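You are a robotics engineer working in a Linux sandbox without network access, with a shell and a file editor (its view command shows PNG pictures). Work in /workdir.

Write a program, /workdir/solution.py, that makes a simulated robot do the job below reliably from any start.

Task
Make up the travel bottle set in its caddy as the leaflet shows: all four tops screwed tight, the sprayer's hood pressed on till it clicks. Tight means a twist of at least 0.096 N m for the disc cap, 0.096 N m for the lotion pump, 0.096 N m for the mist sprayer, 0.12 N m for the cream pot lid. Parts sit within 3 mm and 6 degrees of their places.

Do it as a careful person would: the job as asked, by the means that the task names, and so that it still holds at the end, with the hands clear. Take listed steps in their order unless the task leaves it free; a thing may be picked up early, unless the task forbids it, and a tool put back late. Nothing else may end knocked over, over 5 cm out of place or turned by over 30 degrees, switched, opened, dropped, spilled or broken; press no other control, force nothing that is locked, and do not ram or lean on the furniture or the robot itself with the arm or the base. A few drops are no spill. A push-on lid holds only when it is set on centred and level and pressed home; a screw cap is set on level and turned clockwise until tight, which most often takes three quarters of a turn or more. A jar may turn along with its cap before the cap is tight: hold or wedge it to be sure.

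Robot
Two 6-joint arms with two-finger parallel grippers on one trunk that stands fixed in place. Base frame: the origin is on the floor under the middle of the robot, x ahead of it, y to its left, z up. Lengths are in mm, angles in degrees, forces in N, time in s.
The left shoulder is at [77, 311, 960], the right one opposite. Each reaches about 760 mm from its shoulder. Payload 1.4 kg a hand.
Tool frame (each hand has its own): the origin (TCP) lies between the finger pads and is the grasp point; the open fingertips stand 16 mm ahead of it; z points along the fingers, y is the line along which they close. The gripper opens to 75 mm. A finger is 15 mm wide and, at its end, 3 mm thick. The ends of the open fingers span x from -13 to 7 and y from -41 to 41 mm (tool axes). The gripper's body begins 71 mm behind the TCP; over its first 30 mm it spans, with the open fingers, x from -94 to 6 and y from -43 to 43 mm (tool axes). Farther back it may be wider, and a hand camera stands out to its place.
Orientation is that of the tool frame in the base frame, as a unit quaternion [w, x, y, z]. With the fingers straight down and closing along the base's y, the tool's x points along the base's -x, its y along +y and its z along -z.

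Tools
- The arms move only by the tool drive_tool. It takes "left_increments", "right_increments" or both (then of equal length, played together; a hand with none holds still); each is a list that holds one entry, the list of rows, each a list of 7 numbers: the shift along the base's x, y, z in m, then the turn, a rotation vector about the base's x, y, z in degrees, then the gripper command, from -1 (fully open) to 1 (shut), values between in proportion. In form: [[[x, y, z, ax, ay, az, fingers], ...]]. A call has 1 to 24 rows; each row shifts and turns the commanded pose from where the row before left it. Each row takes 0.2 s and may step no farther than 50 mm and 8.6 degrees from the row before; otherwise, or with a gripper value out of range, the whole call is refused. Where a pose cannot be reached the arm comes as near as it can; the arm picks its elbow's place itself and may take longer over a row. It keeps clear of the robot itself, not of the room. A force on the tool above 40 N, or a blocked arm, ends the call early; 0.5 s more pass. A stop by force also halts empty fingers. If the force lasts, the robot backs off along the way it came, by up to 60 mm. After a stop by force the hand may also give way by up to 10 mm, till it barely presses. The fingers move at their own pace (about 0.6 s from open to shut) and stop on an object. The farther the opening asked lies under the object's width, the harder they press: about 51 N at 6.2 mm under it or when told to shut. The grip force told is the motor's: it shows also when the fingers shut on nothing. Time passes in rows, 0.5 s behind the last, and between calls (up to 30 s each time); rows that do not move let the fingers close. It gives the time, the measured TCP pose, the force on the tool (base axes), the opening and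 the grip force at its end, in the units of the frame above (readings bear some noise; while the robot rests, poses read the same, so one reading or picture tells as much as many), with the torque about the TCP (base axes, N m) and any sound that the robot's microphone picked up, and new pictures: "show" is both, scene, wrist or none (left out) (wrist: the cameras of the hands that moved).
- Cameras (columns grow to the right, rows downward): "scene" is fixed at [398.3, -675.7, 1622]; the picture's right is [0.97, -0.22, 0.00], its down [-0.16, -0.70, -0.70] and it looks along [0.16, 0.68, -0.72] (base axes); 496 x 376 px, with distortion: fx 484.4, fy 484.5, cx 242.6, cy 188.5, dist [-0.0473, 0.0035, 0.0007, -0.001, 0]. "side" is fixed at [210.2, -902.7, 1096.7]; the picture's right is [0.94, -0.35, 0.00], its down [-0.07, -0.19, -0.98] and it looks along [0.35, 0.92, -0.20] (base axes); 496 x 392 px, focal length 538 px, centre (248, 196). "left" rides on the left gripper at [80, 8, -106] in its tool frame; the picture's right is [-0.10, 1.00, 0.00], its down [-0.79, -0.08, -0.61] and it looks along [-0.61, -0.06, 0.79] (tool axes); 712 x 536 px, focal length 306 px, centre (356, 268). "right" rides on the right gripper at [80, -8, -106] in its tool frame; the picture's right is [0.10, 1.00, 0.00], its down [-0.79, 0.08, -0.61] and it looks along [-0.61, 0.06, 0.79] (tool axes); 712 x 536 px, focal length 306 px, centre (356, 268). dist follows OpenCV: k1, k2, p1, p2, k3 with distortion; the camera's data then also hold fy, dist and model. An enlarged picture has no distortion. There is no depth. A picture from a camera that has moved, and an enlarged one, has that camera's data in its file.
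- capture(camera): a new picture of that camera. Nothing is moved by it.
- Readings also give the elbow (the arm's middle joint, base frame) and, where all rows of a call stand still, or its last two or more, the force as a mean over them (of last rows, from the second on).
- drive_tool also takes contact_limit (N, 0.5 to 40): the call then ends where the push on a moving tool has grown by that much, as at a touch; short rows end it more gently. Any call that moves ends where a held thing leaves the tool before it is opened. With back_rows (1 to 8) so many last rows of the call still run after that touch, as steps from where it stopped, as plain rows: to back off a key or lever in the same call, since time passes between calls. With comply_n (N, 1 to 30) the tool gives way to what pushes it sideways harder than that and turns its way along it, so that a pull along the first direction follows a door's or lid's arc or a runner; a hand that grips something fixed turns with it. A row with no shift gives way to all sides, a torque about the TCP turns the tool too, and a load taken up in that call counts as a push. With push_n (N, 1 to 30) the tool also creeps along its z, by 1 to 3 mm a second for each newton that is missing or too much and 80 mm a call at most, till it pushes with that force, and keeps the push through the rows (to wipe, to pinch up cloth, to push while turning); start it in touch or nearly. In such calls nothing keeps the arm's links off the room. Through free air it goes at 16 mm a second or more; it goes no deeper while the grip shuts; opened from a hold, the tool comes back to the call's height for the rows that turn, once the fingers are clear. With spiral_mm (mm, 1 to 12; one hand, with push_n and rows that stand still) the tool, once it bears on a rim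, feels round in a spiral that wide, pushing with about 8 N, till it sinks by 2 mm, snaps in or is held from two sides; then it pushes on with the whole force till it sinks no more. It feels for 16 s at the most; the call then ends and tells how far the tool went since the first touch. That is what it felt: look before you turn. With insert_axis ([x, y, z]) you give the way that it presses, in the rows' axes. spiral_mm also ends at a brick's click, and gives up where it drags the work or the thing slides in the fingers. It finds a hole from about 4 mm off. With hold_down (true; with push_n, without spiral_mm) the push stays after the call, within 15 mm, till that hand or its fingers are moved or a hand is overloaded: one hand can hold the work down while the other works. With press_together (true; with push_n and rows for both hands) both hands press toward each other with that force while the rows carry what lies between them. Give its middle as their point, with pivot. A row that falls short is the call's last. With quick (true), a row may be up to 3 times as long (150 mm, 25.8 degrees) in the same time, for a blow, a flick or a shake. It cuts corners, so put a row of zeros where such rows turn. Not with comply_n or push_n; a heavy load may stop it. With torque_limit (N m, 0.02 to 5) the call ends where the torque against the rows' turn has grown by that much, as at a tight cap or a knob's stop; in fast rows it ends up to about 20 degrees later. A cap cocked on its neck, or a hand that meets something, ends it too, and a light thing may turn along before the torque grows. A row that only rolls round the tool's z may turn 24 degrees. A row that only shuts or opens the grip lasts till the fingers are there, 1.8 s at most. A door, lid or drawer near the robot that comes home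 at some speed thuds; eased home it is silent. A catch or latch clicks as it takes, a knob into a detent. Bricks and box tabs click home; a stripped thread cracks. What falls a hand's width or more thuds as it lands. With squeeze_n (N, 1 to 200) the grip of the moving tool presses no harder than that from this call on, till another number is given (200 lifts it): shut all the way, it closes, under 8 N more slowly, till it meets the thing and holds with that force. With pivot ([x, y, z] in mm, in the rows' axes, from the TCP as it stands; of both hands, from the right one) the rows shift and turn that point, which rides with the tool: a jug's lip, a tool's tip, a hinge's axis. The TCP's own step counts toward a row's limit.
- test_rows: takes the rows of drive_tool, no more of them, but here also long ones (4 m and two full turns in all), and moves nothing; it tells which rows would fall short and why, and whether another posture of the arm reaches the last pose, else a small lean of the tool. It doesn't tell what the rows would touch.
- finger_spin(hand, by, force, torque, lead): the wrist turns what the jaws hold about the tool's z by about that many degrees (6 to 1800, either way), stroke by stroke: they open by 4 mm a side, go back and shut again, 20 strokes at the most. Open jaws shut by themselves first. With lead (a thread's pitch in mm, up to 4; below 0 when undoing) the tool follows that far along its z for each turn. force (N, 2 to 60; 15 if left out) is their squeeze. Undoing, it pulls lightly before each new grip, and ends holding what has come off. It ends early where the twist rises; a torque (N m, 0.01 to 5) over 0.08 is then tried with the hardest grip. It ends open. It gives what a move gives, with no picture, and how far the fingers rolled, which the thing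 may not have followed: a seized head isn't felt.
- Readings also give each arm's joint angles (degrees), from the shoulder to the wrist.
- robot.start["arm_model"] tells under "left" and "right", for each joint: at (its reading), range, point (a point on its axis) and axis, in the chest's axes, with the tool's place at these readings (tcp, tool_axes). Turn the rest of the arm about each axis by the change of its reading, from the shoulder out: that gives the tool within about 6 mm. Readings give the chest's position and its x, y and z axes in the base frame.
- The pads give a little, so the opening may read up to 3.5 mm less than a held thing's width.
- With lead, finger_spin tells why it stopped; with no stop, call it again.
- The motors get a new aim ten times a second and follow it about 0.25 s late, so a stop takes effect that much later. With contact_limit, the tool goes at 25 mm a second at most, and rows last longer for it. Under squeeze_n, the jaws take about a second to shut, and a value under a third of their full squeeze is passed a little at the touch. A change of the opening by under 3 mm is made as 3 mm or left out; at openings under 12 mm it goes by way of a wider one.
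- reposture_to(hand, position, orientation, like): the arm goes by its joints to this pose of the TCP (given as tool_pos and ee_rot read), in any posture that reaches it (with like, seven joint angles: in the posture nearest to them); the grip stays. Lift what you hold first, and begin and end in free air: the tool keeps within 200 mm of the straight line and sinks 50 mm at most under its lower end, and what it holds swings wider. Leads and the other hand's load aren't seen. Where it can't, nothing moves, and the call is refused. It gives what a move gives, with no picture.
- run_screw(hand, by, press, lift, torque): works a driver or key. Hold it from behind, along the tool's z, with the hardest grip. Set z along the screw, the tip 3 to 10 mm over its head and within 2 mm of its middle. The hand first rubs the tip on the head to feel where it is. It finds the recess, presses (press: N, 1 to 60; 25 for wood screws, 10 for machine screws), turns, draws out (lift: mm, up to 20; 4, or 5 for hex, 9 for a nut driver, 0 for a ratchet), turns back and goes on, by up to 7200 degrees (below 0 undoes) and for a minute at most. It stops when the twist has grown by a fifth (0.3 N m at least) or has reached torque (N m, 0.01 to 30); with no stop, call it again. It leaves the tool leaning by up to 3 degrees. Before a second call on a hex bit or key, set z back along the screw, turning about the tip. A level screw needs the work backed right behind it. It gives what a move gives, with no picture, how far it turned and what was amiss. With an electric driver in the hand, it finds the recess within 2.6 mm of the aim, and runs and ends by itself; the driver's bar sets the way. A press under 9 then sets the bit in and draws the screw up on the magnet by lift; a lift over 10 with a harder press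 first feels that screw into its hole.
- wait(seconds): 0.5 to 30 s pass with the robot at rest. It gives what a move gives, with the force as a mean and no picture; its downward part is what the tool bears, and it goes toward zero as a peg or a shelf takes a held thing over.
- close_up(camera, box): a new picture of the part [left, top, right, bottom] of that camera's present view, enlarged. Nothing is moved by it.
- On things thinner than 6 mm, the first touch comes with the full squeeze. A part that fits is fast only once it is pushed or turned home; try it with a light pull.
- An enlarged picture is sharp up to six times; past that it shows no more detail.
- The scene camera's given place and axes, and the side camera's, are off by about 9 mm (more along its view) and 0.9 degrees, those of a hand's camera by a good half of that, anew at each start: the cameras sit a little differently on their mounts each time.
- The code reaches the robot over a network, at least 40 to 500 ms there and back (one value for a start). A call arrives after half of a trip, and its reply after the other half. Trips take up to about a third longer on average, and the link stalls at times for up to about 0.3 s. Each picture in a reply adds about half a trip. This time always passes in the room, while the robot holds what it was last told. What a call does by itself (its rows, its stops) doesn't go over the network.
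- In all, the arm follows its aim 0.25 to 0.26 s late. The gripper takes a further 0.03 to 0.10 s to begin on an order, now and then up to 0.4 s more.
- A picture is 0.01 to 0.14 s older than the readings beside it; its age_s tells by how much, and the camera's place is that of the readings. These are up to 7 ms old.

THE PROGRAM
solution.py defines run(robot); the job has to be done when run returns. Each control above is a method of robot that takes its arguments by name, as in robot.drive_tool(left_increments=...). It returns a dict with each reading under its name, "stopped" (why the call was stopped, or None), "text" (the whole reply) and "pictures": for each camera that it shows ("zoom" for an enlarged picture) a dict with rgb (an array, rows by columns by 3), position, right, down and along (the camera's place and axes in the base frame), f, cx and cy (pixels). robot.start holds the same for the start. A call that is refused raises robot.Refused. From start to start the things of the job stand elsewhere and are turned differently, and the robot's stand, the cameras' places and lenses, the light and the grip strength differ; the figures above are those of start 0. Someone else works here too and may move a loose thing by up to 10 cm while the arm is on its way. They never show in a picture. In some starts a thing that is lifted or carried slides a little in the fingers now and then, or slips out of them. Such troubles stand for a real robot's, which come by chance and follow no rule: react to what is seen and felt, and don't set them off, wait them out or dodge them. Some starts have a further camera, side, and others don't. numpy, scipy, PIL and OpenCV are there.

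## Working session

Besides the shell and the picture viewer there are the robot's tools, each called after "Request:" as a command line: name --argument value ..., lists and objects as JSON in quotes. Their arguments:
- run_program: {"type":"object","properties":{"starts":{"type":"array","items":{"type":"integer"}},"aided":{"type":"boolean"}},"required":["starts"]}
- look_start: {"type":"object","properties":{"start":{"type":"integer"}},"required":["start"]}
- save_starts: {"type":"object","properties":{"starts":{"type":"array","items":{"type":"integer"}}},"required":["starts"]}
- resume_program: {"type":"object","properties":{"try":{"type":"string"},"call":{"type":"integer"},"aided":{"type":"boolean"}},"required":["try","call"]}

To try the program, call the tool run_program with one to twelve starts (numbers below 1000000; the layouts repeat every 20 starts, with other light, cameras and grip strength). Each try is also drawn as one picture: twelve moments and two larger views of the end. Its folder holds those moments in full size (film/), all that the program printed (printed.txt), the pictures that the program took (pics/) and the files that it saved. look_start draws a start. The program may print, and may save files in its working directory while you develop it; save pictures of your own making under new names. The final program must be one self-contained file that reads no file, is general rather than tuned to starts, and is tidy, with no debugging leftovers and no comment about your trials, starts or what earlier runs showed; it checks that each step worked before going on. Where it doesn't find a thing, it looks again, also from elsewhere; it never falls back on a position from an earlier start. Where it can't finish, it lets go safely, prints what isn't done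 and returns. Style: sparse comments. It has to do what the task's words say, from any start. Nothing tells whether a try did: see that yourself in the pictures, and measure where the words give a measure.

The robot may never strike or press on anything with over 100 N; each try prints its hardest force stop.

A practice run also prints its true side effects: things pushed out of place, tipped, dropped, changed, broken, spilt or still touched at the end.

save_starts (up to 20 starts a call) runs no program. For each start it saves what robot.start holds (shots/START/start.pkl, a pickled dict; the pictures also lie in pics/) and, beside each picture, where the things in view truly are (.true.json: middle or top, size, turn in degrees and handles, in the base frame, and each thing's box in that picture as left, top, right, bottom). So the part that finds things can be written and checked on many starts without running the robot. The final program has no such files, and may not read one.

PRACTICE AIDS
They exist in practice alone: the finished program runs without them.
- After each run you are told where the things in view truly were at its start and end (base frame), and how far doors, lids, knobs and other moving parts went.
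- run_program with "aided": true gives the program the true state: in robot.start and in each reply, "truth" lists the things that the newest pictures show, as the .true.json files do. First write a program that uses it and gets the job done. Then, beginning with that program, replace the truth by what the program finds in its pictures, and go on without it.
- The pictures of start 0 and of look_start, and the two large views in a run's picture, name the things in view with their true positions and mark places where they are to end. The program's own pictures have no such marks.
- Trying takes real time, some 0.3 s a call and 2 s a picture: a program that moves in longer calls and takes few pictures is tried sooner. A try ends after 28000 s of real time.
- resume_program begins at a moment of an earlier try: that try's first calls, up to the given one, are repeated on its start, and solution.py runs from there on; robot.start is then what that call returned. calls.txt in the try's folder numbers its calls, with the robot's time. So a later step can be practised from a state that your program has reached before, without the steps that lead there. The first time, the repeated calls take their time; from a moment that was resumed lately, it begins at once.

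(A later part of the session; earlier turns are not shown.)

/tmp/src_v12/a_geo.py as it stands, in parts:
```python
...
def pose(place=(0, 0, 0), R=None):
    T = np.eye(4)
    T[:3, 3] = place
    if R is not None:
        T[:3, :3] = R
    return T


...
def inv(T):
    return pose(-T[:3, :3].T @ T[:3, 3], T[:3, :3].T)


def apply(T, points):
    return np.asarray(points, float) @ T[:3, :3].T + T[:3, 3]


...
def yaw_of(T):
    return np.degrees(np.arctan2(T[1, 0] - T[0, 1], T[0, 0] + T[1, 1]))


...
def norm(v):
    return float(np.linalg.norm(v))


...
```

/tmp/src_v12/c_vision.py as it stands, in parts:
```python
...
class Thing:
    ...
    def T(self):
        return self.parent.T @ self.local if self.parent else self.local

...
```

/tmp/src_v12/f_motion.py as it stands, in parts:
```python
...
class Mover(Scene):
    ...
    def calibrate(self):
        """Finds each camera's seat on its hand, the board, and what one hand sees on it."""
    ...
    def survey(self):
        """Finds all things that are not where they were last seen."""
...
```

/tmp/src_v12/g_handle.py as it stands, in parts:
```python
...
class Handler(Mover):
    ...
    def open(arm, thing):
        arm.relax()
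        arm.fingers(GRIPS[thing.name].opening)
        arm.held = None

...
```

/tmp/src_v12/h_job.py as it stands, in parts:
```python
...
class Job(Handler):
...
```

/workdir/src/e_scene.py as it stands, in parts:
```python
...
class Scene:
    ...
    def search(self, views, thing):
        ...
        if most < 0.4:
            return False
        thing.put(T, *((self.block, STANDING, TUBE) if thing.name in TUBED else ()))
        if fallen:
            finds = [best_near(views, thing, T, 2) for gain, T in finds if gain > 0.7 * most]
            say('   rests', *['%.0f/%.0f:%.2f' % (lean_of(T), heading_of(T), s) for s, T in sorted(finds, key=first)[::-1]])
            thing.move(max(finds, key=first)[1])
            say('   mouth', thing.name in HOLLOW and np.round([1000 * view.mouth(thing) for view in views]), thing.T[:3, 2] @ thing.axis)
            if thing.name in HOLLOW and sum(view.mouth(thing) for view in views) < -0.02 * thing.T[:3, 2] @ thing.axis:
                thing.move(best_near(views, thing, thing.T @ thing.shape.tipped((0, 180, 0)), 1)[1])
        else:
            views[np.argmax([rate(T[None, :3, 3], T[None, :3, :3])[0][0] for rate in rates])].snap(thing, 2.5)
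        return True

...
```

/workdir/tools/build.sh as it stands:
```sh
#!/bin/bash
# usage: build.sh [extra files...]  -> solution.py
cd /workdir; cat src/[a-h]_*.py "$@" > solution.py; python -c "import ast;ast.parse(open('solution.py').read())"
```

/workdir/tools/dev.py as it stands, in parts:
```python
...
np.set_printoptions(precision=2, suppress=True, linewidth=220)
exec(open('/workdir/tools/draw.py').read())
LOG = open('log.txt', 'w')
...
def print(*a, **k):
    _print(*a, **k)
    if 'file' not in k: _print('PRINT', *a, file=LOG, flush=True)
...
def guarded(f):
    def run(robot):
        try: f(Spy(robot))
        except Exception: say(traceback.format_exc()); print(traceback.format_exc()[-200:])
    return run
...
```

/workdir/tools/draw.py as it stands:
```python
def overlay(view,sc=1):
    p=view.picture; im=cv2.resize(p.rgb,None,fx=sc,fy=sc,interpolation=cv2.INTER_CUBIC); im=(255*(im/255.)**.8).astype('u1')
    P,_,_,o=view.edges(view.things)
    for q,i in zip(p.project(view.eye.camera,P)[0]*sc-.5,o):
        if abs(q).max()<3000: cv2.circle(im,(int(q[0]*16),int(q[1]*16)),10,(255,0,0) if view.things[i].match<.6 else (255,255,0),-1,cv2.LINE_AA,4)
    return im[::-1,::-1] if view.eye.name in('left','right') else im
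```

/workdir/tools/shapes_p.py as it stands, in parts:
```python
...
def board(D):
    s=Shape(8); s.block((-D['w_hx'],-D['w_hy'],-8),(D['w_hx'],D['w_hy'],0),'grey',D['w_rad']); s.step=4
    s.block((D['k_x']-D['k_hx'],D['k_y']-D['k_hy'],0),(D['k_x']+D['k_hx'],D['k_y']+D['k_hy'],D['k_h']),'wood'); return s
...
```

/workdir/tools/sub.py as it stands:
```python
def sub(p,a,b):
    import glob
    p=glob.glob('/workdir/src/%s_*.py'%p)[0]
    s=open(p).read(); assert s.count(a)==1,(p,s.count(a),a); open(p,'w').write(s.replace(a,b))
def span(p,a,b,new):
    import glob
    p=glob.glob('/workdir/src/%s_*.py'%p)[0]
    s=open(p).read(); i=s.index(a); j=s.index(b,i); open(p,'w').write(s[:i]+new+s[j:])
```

```bash
cd /workdir; python - <<'E'
import sys; sys.path.insert(0,'/workdir/tools')
from sub import *
sub('e','< -0.02 * thing.T[:3, 2] @ thing.axis','< -0.04 * thing.T[:3, 2] @ thing.axis')
E
cat > tools/boot2.py <<'E'
NOMINAL = dict(green=(500,235), orange=(500,160), blue=(500,85), pot=(500,5), disc=(490,-75), pump=(660,-110), sprayer=(660,-185), hood=(555,-185), lid=(480,-160), caddy=(655,110))
def trial(robot):
    S = Job(robot); S.calibrate(); n = robot.n; S.survey()
    e = {k: norm(apply(pose((575,25,748)) @ inv(S.board.T), S.named[k].place)[:2] - v) for k, v in NOMINAL.items()}
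    w = max(e, key=e.get)
    print('calls', n, robot.n, 'worst', w, '%.1f' % e[w], 'nozzle %.0f' % yaw_of(inv(S.board.T) @ S.named['pump'].T), 'poor', open('log.txt').read().count('poor look'))
run = guarded(trial)
E
tools/build.sh tools/dev.py tools/boot2.py
```

```text
(no output)
```

Request:
run_program --starts '[400,401,402,403,404,405,406,407,408,409,410]'

```text
start 400: the program ran to its end; ended at 94 s after 30 calls; force stops 0; side effects: none; picture: runs/037_start400/film.png
truly, at the start (base frame, mm): green refill bottle middle [500.0, 235.0, 792.0], turned -90.0 degrees; orange refill bottle middle [500.0, 160.0, 792.0], turned -90.0 degrees; blue refill bottle middle [500.0, 85.0, 792.0], turned -90.0 degrees; pink cream pot middle [500.0, 5.0, 773.0], turned -90.0 degrees; disc cap middle [490.0, -75.0, 760.0], turned -90.0 degrees; lotion pump middle [656.0, -110.0, 803.0], turned -90.0 degrees; mist sprayer middle [660.0, -185.0, 802.0], turned -90.0 degrees; sprayer hood middle [555.0, -185.0, 761.0], turned 180.0 degrees; cream pot lid middle [480.0, -160.0, 756.0], turned -90.0 degrees; grey work board middle [575.0, 25.0, 777.0], turned -90.0 degrees; bottle caddy middle [655.0, 110.0, 765.0], turned -90.0 degrees
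truly, at the end (base frame, mm): green refill bottle middle [500.0, 235.0, 792.0], turned -90.0 degrees; orange refill bottle middle [500.0, 160.0, 792.0], turned -90.0 degrees; blue refill bottle middle [500.0, 85.0, 792.0], turned -90.0 degrees; pink cream pot middle [500.0, 5.0, 773.0], turned -90.0 degrees; disc cap middle [490.0, -75.0, 760.0], turned -90.0 degrees; lotion pump middle [656.0, -110.0, 803.0], turned -90.0 degrees; mist sprayer middle [660.0, -185.0, 802.0], turned -90.0 degrees; sprayer hood middle [555.0, -185.0, 761.0], turned 180.0 degrees; cream pot lid middle [480.0, -160.0, 756.0], turned -90.0 degrees; grey work board middle [575.0, 25.0, 777.0], turned -90.0 degrees; bottle caddy middle [655.0, 110.0, 765.0], turned -90.0 degrees; hair towel middle [576.0, 576.0, 763.0], its own corners [[556.0, 567.0, 745.0], [682.0, 479.0, 748.0], [667.0, 660.0, 745.0], [465.0, 712.0, 745.0]], 33% lying open
calls 17 30 worst pump 1.9 nozzle 1 poor 0

start 401: the program ran to its end; ended at 96 s after 30 calls; force stops 0; side effects: none; picture: runs/037_start401/film.png
truly, at the start (base frame, mm): green refill bottle middle [500.0, 235.0, 792.0], turned -90.0 degrees; orange refill bottle middle [500.0, 160.0, 792.0], turned -90.0 degrees; blue refill bottle middle [500.0, 85.0, 792.0], turned -90.0 degrees; pink cream pot middle [500.0, 5.0, 773.0], turned -90.0 degrees; disc cap middle [490.0, -75.0, 760.0], turned -90.0 degrees; lotion pump middle [656.0, -110.0, 803.0], turned -90.0 degrees; mist sprayer middle [660.0, -185.0, 802.0], turned -90.0 degrees; sprayer hood middle [555.0, -185.0, 761.0], turned 180.0 degrees; cream pot lid middle [480.0, -160.0, 756.0], turned -90.0 degrees; hair towel middle [576.0, 576.0, 763.0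], its own corners [[556.0, 567.0, 745.0], [682.0, 479.0, 748.0], [667.0, 660.0, 745.0], [465.0, 712.0, 745.0]], 33% lying open
truly, at the end (base frame, mm): green refill bottle middle [500.0, 235.0, 792.0], turned -90.0 degrees; orange refill bottle middle [500.0, 160.0, 792.0], turned -90.0 degrees; blue refill bottle middle [500.0, 85.0, 792.0], turned -90.0 degrees; pink cream pot middle [500.0, 5.0, 773.0], turned -90.0 degrees; disc cap middle [490.0, -75.0, 760.0], turned -90.0 degrees; lotion pump middle [656.0, -110.0, 803.0], turned -90.0 degrees; mist sprayer middle [660.0, -185.0, 802.0], turned -90.0 degrees; sprayer hood middle [555.0, -185.0, 761.0], turned 180.0 degrees; cream pot lid middle [480.0, -160.0, 756.0], turned -90.0 degrees; grey work board middle [575.0, 25.0, 777.0], turned -90.0 degrees; bottle caddy middle [655.0, 110.0, 765.0], turned -90.0 degrees; hair towel middle [576.0, 576.0, 763.0], its own corners [[556.0, 567.0, 745.0], [682.0, 479.0, 748.0], [667.0, 660.0, 745.0], [465.0, 712.0, 745.0]], 33% lying open
calls 17 30 worst sprayer 2.2 nozzle -1 poor 0

start 402: the program ran to its end; ended at 97 s after 30 calls; force stops 0; side effects: none; picture: runs/037_start402/film.png
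truly, at the start (base frame, mm): green refill bottle middle [500.0, 235.0, 792.0], turned -90.0 degrees; orange refill bottle middle [500.0, 160.0, 792.0], turned -90.0 degrees; blue refill bottle middle [500.0, 85.0, 792.0], turned -90.0 degrees; pink cream pot middle [500.0, 5.0, 773.0], turned -90.0 degrees; disc cap middle [490.0, -75.0, 760.0], turned -90.0 degrees; lotion pump middle [656.0, -110.0, 803.0], turned -90.0 degrees; mist sprayer middle [660.0, -185.0, 802.0], turned -90.0 degrees; sprayer hood middle [555.0, -185.0, 761.0], turned 180.0 degrees; cream pot lid middle [480.0, -160.0, 756.0], turned -90.0 degrees; grey work board middle [575.0, 25.0, 777.0], turned -90.0 degrees
truly, at the end (base frame, mm): green refill bottle middle [500.0, 235.0, 792.0], turned -90.0 degrees; orange refill bottle middle [500.0, 160.0, 792.0], turned -90.0 degrees; blue refill bottle middle [500.0, 85.0, 792.0], turned -90.0 degrees; pink cream pot middle [500.0, 5.0, 773.0], turned -90.0 degrees; disc cap middle [490.0, -75.0, 760.0], turned -90.0 degrees; lotion pump middle [656.0, -110.0, 803.0], turned -90.0 degrees; mist sprayer middle [660.0, -185.0, 802.0], turned -90.0 degrees; sprayer hood middle [555.0, -185.0, 761.0], turned 180.0 degrees; cream pot lid middle [480.0, -160.0, 756.0], turned -90.0 degrees; grey work board middle [575.0, 25.0, 777.0], turned -90.0 degrees; bottle caddy middle [655.0, 110.0, 765.0], turned -90.0 degrees; hair towel middle [576.0, 576.0, 763.0], its own corners [[556.0, 567.0, 745.0], [682.0, 479.0, 748.0], [667.0, 660.0, 745.0], [465.0, 712.0, 745.0]], 33% lying open
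calls 17 30 worst sprayer 1.6 nozzle -2 poor 0

start 403: the program ran to its end; ended at 99 s after 30 calls; force stops 0; side effects: none; picture: runs/037_start403/film.png
truly, at the start (base frame, mm): green refill bottle middle [500.0, 235.0, 792.0], turned -90.0 degrees; orange refill bottle middle [500.0, 160.0, 792.0], turned -90.0 degrees; blue refill bottle middle [500.0, 85.0, 792.0], turned -90.0 degrees; pink cream pot middle [500.0, 5.0, 773.0], turned -90.0 degrees; disc cap middle [490.0, -75.0, 760.0], turned -90.0 degrees; lotion pump middle [656.0, -110.0, 803.0], turned -90.0 degrees; mist sprayer middle [660.0, -185.0, 802.0], turned -90.0 degrees; sprayer hood middle [555.0, -185.0, 761.0], turned 180.0 degrees; cream pot lid middle [480.0, -160.0, 756.0], turned -90.0 degrees; grey work board middle [575.0, 25.0, 777.0], turned -90.0 degrees; bottle caddy middle [655.0, 110.0, 765.0], turned -90.0 degrees
truly, at the end (base frame, mm): green refill bottle middle [500.0, 235.0, 792.0], turned -90.0 degrees; orange refill bottle middle [500.0, 160.0, 792.0], turned -90.0 degrees; blue refill bottle middle [500.0, 85.0, 792.0], turned -90.0 degrees; pink cream pot middle [500.0, 5.0, 773.0], turned -90.0 degrees; disc cap middle [490.0, -75.0, 760.0], turned -90.0 degrees; lotion pump middle [656.0, -110.0, 803.0], turned -90.0 degrees; mist sprayer middle [660.0, -185.0, 802.0], turned -90.0 degrees; sprayer hood middle [555.0, -185.0, 761.0], turned 180.0 degrees; cream pot lid middle [480.0, -160.0, 756.0], turned -90.0 degrees; grey work board middle [575.0, 25.0, 777.0], turned -90.0 degrees; bottle caddy middle [655.0, 110.0, 765.0], turned -90.0 degrees; hair towel middle [576.0, 576.0, 763.0], its own corners [[556.0,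 567.0, 745.0], [682.0, 479.0, 748.0], [667.0, 660.0, 745.0], [465.0, 712.0, 745.0]], 33% lying open
calls 17 30 worst pump 2.3 nozzle -2 poor 0

start 404: the program ran to its end; ended at 91 s after 30 calls; force stops 0; side effects: none; picture: runs/037_start404/film.png
truly, at the start (base frame, mm): green refill bottle middle [500.0, 235.0, 792.0], turned -90.0 degrees; orange refill bottle middle [500.0, 160.0, 792.0], turned -90.0 degrees; blue refill bottle middle [500.0, 85.0, 792.0], turned -90.0 degrees; pink cream pot middle [500.0, 5.0, 773.0], turned -90.0 degrees; disc cap middle [490.0, -75.0, 760.0], turned -90.0 degrees; lotion pump middle [656.0, -110.0, 803.0], turned -90.0 degrees; mist sprayer middle [660.0, -185.0, 802.0], turned -90.0 degrees; sprayer hood middle [555.0, -185.0, 761.0], turned 180.0 degrees; cream pot lid middle [480.0, -160.0, 756.0], turned -90.0 degrees; grey work board middle [575.0, 25.0, 777.0], turned -90.0 degrees; bottle caddy middle [655.0, 110.0, 765.0], turned -90.0 degrees
truly, at the end (base frame, mm): green refill bottle middle [500.0, 235.0, 792.0], turned -90.0 degrees; orange refill bottle middle [500.0, 160.0, 792.0], turned -90.0 degrees; blue refill bottle middle [500.0, 85.0, 792.0], turned -90.0 degrees; pink cream pot middle [500.0, 5.0, 773.0], turned -90.0 degrees; disc cap middle [490.0, -75.0, 760.0], turned -90.0 degrees; lotion pump middle [656.0, -110.0, 803.0], turned -90.0 degrees; mist sprayer middle [660.0, -185.0, 802.0], turned -90.0 degrees; sprayer hood middle [555.0, -185.0, 761.0], turned 180.0 degrees; cream pot lid middle [480.0, -160.0, 756.0], turned -90.0 degrees; grey work board middle [575.0, 25.0, 777.0], turned -90.0 degrees; bottle caddy middle [655.0, 110.0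, 765.0], turned -90.0 degrees; hair towel middle [576.0, 576.0, 763.0], its own corners [[556.0, 567.0, 745.0], [682.0, 479.0, 748.0], [667.0, 660.0, 745.0], [465.0, 712.0, 745.0]], 33% lying open; bottle leaflet middle [860.0, 69.0, 873.0], turned -94.0 degrees
calls 17 30 worst pump 2.1 nozzle -1 poor 0

start 405: the program ran to its end; ended at 95 s after 30 calls; force stops 0; side effects: none; picture: runs/037_start405/film.png
truly, at the start (base frame, mm): green refill bottle middle [500.0, 235.0, 792.0], turned -90.0 degrees; orange refill bottle middle [500.0, 160.0, 792.0], turned -90.0 degrees; blue refill bottle middle [500.0, 85.0, 792.0], turned -90.0 degrees; pink cream pot middle [500.0, 5.0, 773.0], turned -90.0 degrees; disc cap middle [490.0, -75.0, 760.0], turned -90.0 degrees; lotion pump middle [656.0, -110.0, 803.0], turned -90.0 degrees; mist sprayer middle [660.0, -185.0, 802.0], turned -90.0 degrees; sprayer hood middle [555.0, -185.0, 761.0], turned 180.0 degrees; cream pot lid middle [480.0, -160.0, 756.0], turned -90.0 degrees; grey work board middle [575.0, 25.0, 777.0], turned -90.0 degrees; hair towel middle [576.0, 576.0, 763.0], its own corners [[556.0, 567.0, 745.0], [682.0, 479.0, 748.0], [667.0, 660.0, 745.0], [465.0, 712.0, 745.0]], 33% lying open
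truly, at the end (base frame, mm): green refill bottle middle [500.0, 235.0, 792.0], turned -90.0 degrees; orange refill bottle middle [500.0, 160.0, 792.0], turned -90.0 degrees; blue refill bottle middle [500.0, 85.0, 792.0], turned -90.0 degrees; pink cream pot middle [500.0, 5.0, 773.0], turned -90.0 degrees; disc cap middle [490.0, -75.0, 760.0], turned -90.0 degrees; lotion pump middle [656.0, -110.0, 803.0], turned -90.0 degrees; mist sprayer middle [660.0, -185.0, 802.0], turned -90.0 degrees; sprayer hood middle [555.0, -185.0, 761.0], turned 180.0 degrees; cream pot lid middle [480.0, -160.0, 756.0], turned -90.0 degrees; grey work board middle [575.0, 25.0, 777.0], turned -90.0 degrees; bottle caddy middle [655.0, 110.0, 765.0], turned -90.0 degrees; hair towel middle [576.0, 576.0, 763.0], its own corners [[556.0, 567.0, 745.0], [682.0, 479.0, 748.0], [667.0, 660.0, 745.0], [465.0, 712.0, 745.0]], 33% lying open; bottle leaflet middle [874.0, -43.0, 873.0], turned -81.0 degrees
calls 17 30 worst pump 1.9 nozzle -0 poor 0

start 406: the program ran to its end; ended at 90 s after 30 calls; force stops 0; side effects: none; picture: runs/037_start406/film.png
truly, at the start (base frame, mm): green refill bottle middle [500.0, 235.0, 792.0], turned -90.0 degrees; orange refill bottle middle [500.0, 160.0, 792.0], turned -90.0 degrees; blue refill bottle middle [500.0, 85.0, 792.0], turned -90.0 degrees; pink cream pot middle [500.0, 5.0, 773.0], turned -90.0 degrees; disc cap middle [490.0, -75.0, 760.0], turned -90.0 degrees; lotion pump middle [656.0, -110.0, 803.0], turned -90.0 degrees; mist sprayer middle [660.0, -185.0, 802.0], turned -90.0 degrees; sprayer hood middle [555.0, -185.0, 761.0], turned 180.0 degrees; cream pot lid middle [480.0, -160.0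, 756.0], turned -90.0 degrees; bottle caddy middle [655.0, 110.0, 765.0], turned -90.0 degrees; grey work board middle [575.0, 25.0, 777.0], turned -90.0 degrees
truly, at the end (base frame, mm): green refill bottle middle [500.0, 235.0, 792.0], turned -90.0 degrees; orange refill bottle middle [500.0, 160.0, 792.0], turned -90.0 degrees; blue refill bottle middle [500.0, 85.0, 792.0], turned -90.0 degrees; pink cream pot middle [500.0, 5.0, 773.0], turned -90.0 degrees; disc cap middle [490.0, -75.0, 760.0], turned -90.0 degrees; lotion pump middle [656.0, -110.0, 803.0], turned -90.0 degrees; mist sprayer middle [660.0, -185.0, 802.0], turned -90.0 degrees; sprayer hood middle [555.0, -185.0, 761.0], turned 180.0 degrees; cream pot lid middle [480.0, -160.0, 756.0], turned -90.0 degrees; grey work board middle [575.0, 25.0, 777.0], turned -90.0 degrees; bottle caddy middle [655.0, 110.0, 765.0], turned -90.0 degrees; hair towel middle [576.0, 576.0, 763.0], its own corners [[556.0, 567.0, 745.0], [682.0, 479.0, 748.0], [667.0, 660.0, 745.0], [465.0, 712.0, 745.0]], 33% lying open
calls 17 30 worst sprayer 2.3 nozzle -2 poor 0

start 407: the program ran to its end; ended at 91 s after 30 calls; force stops 0; side effects: none; picture: runs/037_start407/film.png
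truly, at the start (base frame, mm): green refill bottle middle [500.0, 235.0, 792.0], turned -90.0 degrees; orange refill bottle middle [500.0, 160.0, 792.0], turned -90.0 degrees; blue refill bottle middle [500.0, 85.0, 792.0], turned -90.0 degrees; pink cream pot middle [500.0, 5.0, 773.0], turned -90.0 degrees; disc cap middle [490.0, -75.0, 760.0], turned -90.0 degrees; lotion pump middle [656.0, -110.0, 803.0], turned -90.0 degrees; mist sprayer middle [660.0, -185.0, 802.0], turned -90.0 degrees; sprayer hood middle [555.0, -185.0, 761.0], turned 180.0 degrees; cream pot lid middle [480.0, -160.0, 756.0], turned -90.0 degrees; grey work board middle [575.0, 25.0, 777.0], turned -90.0 degrees; bottle caddy middle [655.0, 110.0, 765.0], turned -90.0 degrees
truly, at the end (base frame, mm): green refill bottle middle [500.0, 235.0, 792.0], turned -90.0 degrees; orange refill bottle middle [500.0, 160.0, 792.0], turned -90.0 degrees; blue refill bottle middle [500.0, 85.0, 792.0], turned -90.0 degrees; pink cream pot middle [500.0, 5.0, 773.0], turned -90.0 degrees; disc cap middle [490.0, -75.0, 760.0], turned -90.0 degrees; lotion pump middle [656.0, -110.0, 803.0], turned -90.0 degrees; mist sprayer middle [660.0, -185.0, 802.0], turned -90.0 degrees; sprayer hood middle [555.0, -185.0, 761.0], turned 180.0 degrees; cream pot lid middle [480.0, -160.0, 756.0], turned -90.0 degrees; grey work board middle [575.0, 25.0, 777.0], turned -90.0 degrees; bottle caddy middle [655.0, 110.0, 765.0], turned -90.0 degrees; hair towel middle [576.0, 576.0, 763.0], its own corners [[556.0, 567.0, 745.0], [682.0, 479.0, 748.0], [667.0, 660.0, 745.0], [465.0, 712.0, 745.0]], 33% lying open
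calls 17 30 worst pump 1.6 nozzle 1 poor 0

start 408: the program ran to its end; ended at 90 s after 30 calls; force stops 0; side effects: none; picture: runs/037_start408/film.png
truly, at the start (base frame, mm): green refill bottle middle [500.0, 235.0, 792.0], turned -90.0 degrees; orange refill bottle middle [500.0, 160.0, 792.0], turned -90.0 degrees; blue refill bottle middle [500.0, 85.0, 792.0], turned -90.0 degrees; pink cream pot middle [500.0, 5.0, 773.0], turned -90.0 degrees; disc cap middle [490.0, -75.0, 760.0], turned -90.0 degrees; lotion pump middle [656.0, -110.0, 803.0], turned -90.0 degrees; mist sprayer middle [660.0, -185.0, 802.0], turned -90.0 degrees; sprayer hood middle [555.0, -185.0, 761.0], turned 180.0 degrees; cream pot lid middle [480.0, -160.0, 756.0], turned -90.0 degrees; grey work board middle [575.0, 25.0, 777.0], turned -90.0 degrees; bottle caddy middle [655.0, 110.0, 765.0], turned -90.0 degrees
truly, at the end (base frame, mm): green refill bottle middle [500.0, 235.0, 792.0], turned -90.0 degrees; orange refill bottle middle [500.0, 160.0, 792.0], turned -90.0 degrees; blue refill bottle middle [500.0, 85.0, 792.0], turned -90.0 degrees; pink cream pot middle [500.0, 5.0, 773.0], turned -90.0 degrees; disc cap middle [490.0, -75.0, 760.0], turned -90.0 degrees; lotion pump middle [656.0, -110.0, 803.0], turned -90.0 degrees; mist sprayer middle [660.0, -185.0, 802.0], turned -90.0 degrees; sprayer hood middle [555.0, -185.0, 761.0], turned 180.0 degrees; cream pot lid middle [480.0, -160.0, 756.0], turned -90.0 degrees; grey work board middle [575.0, 25.0, 777.0], turned -90.0 degrees; bottle caddy middle [655.0, 110.0, 765.0], turned -90.0 degrees; hair towel middle [576.0, 576.0, 763.0], its own corners [[556.0, 567.0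, 745.0], [682.0, 479.0, 748.0], [667.0, 660.0, 745.0], [465.0, 712.0, 745.0]], 33% lying open
calls 17 30 worst sprayer 2.3 nozzle -1 poor 0

start 409: the program ran to its end; ended at 92 s after 30 calls; force stops 0; side effects: none; picture: runs/037_start409/film.png
truly, at the start (base frame, mm): green refill bottle middle [500.0, 235.0, 792.0], turned -90.0 degrees; orange refill bottle middle [500.0, 160.0, 792.0], turned -90.0 degrees; blue refill bottle middle [500.0, 85.0, 792.0], turned -90.0 degrees; pink cream pot middle [500.0, 5.0, 773.0], turned -90.0 degrees; disc cap middle [490.0, -75.0, 760.0], turned -90.0 degrees; lotion pump middle [656.0, -110.0, 803.0], turned -90.0 degrees; mist sprayer middle [660.0, -185.0, 802.0], turned -90.0 degrees; sprayer hood middle [555.0, -185.0, 761.0], turned 180.0 degrees; cream pot lid middle [480.0, -160.0, 756.0], turned -90.0 degrees; hair towel middle [576.0, 576.0, 763.0], its own corners [[556.0, 567.0, 745.0], [682.0, 479.0, 748.0], [667.0, 660.0, 745.0], [465.0, 712.0, 745.0]], 33% lying open
truly, at the end (base frame, mm): green refill bottle middle [500.0, 235.0, 792.0], turned -90.0 degrees; orange refill bottle middle [500.0, 160.0, 792.0], turned -90.0 degrees; blue refill bottle middle [500.0, 85.0, 792.0], turned -90.0 degrees; pink cream pot middle [500.0, 5.0, 773.0], turned -90.0 degrees; disc cap middle [490.0, -75.0, 760.0], turned -90.0 degrees; lotion pump middle [656.0, -110.0, 803.0], turned -90.0 degrees; mist sprayer middle [660.0, -185.0, 802.0], turned -90.0 degrees; sprayer hood middle [555.0, -185.0, 761.0], turned 180.0 degrees; cream pot lid middle [480.0, -160.0, 756.0], turned -90.0 degrees; grey work board middle [575.0, 25.0, 777.0], turned -90.0 degrees; bottle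 caddy middle [655.0, 110.0, 765.0], turned -90.0 degrees; hair towel middle [576.0, 576.0, 763.0], its own corners [[556.0, 567.0, 745.0], [682.0, 479.0, 748.0], [667.0, 660.0, 745.0], [465.0, 712.0, 745.0]], 33% lying open
calls 17 30 worst pump 2.5 nozzle -1 poor 0

start 410: the program ran to its end; ended at 103 s after 30 calls; force stops 0; side effects: none; picture: runs/037_start410/film.png
truly, at the start (base frame, mm): green refill bottle middle [500.0, 235.0, 792.0], turned -90.0 degrees; orange refill bottle middle [500.0, 160.0, 792.0], turned -90.0 degrees; blue refill bottle middle [500.0, 85.0, 792.0], turned -90.0 degrees; pink cream pot middle [500.0, 5.0, 773.0], turned -90.0 degrees; disc cap middle [490.0, -75.0, 760.0], turned -90.0 degrees; lotion pump middle [656.0, -110.0, 803.0], turned -90.0 degrees; mist sprayer middle [660.0, -185.0, 802.0], turned -90.0 degrees; sprayer hood middle [555.0, -185.0, 761.0], turned 180.0 degrees; cream pot lid middle [480.0, -160.0, 756.0], turned -90.0 degrees; grey work board middle [575.0, 25.0, 777.0], turned -90.0 degrees; bottle caddy middle [655.0, 110.0, 765.0], turned -90.0 degrees
truly, at the end (base frame, mm): green refill bottle middle [500.0, 235.0, 792.0], turned -90.0 degrees; orange refill bottle middle [500.0, 160.0, 792.0], turned -90.0 degrees; blue refill bottle middle [500.0, 85.0, 792.0], turned -90.0 degrees; pink cream pot middle [500.0, 5.0, 773.0], turned -90.0 degrees; disc cap middle [490.0, -75.0, 760.0], turned -90.0 degrees; lotion pump middle [656.0, -110.0, 803.0], turned -90.0 degrees; mist sprayer middle [660.0, -185.0, 802.0], turned -90.0 degrees; sprayer hood middle [555.0, -185.0, 761.0], turned 180.0 degrees; cream pot lid middle [480.0, -160.0, 756.0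], turned -90.0 degrees; grey work board middle [575.0, 25.0, 777.0], turned -90.0 degrees; bottle caddy middle [655.0, 110.0, 765.0], turned -90.0 degrees; hair towel middle [576.0, 576.0, 763.0], its own corners [[556.0, 567.0, 745.0], [682.0, 479.0, 748.0], [667.0, 660.0, 745.0], [465.0, 712.0, 745.0]], 33% lying open
calls 17 30 worst pump 1.7 nozzle 1 poor 0
```

```bash
cd /workdir && ls && cat tools/final.sh && wc -l src/*.py
```

```text
frames
pics
runs
shots
solution.py
src
start0
tools
#!/bin/bash
# final build: src without the dev calls -> solution.py
cd /workdir; cat src/[a-h]_*.py | grep -vE '^\s*(say|save_state)\(' > solution.py; python tools/lint.py solution.py
   246 src/a_geo.py
   163 src/b_models.py
   453 src/c_vision.py
   218 src/d_arm.py
   177 src/e_scene.py
   194 src/f_motion.py
   414 src/g_handle.py
   249 src/h_job.py
  2114 total
```

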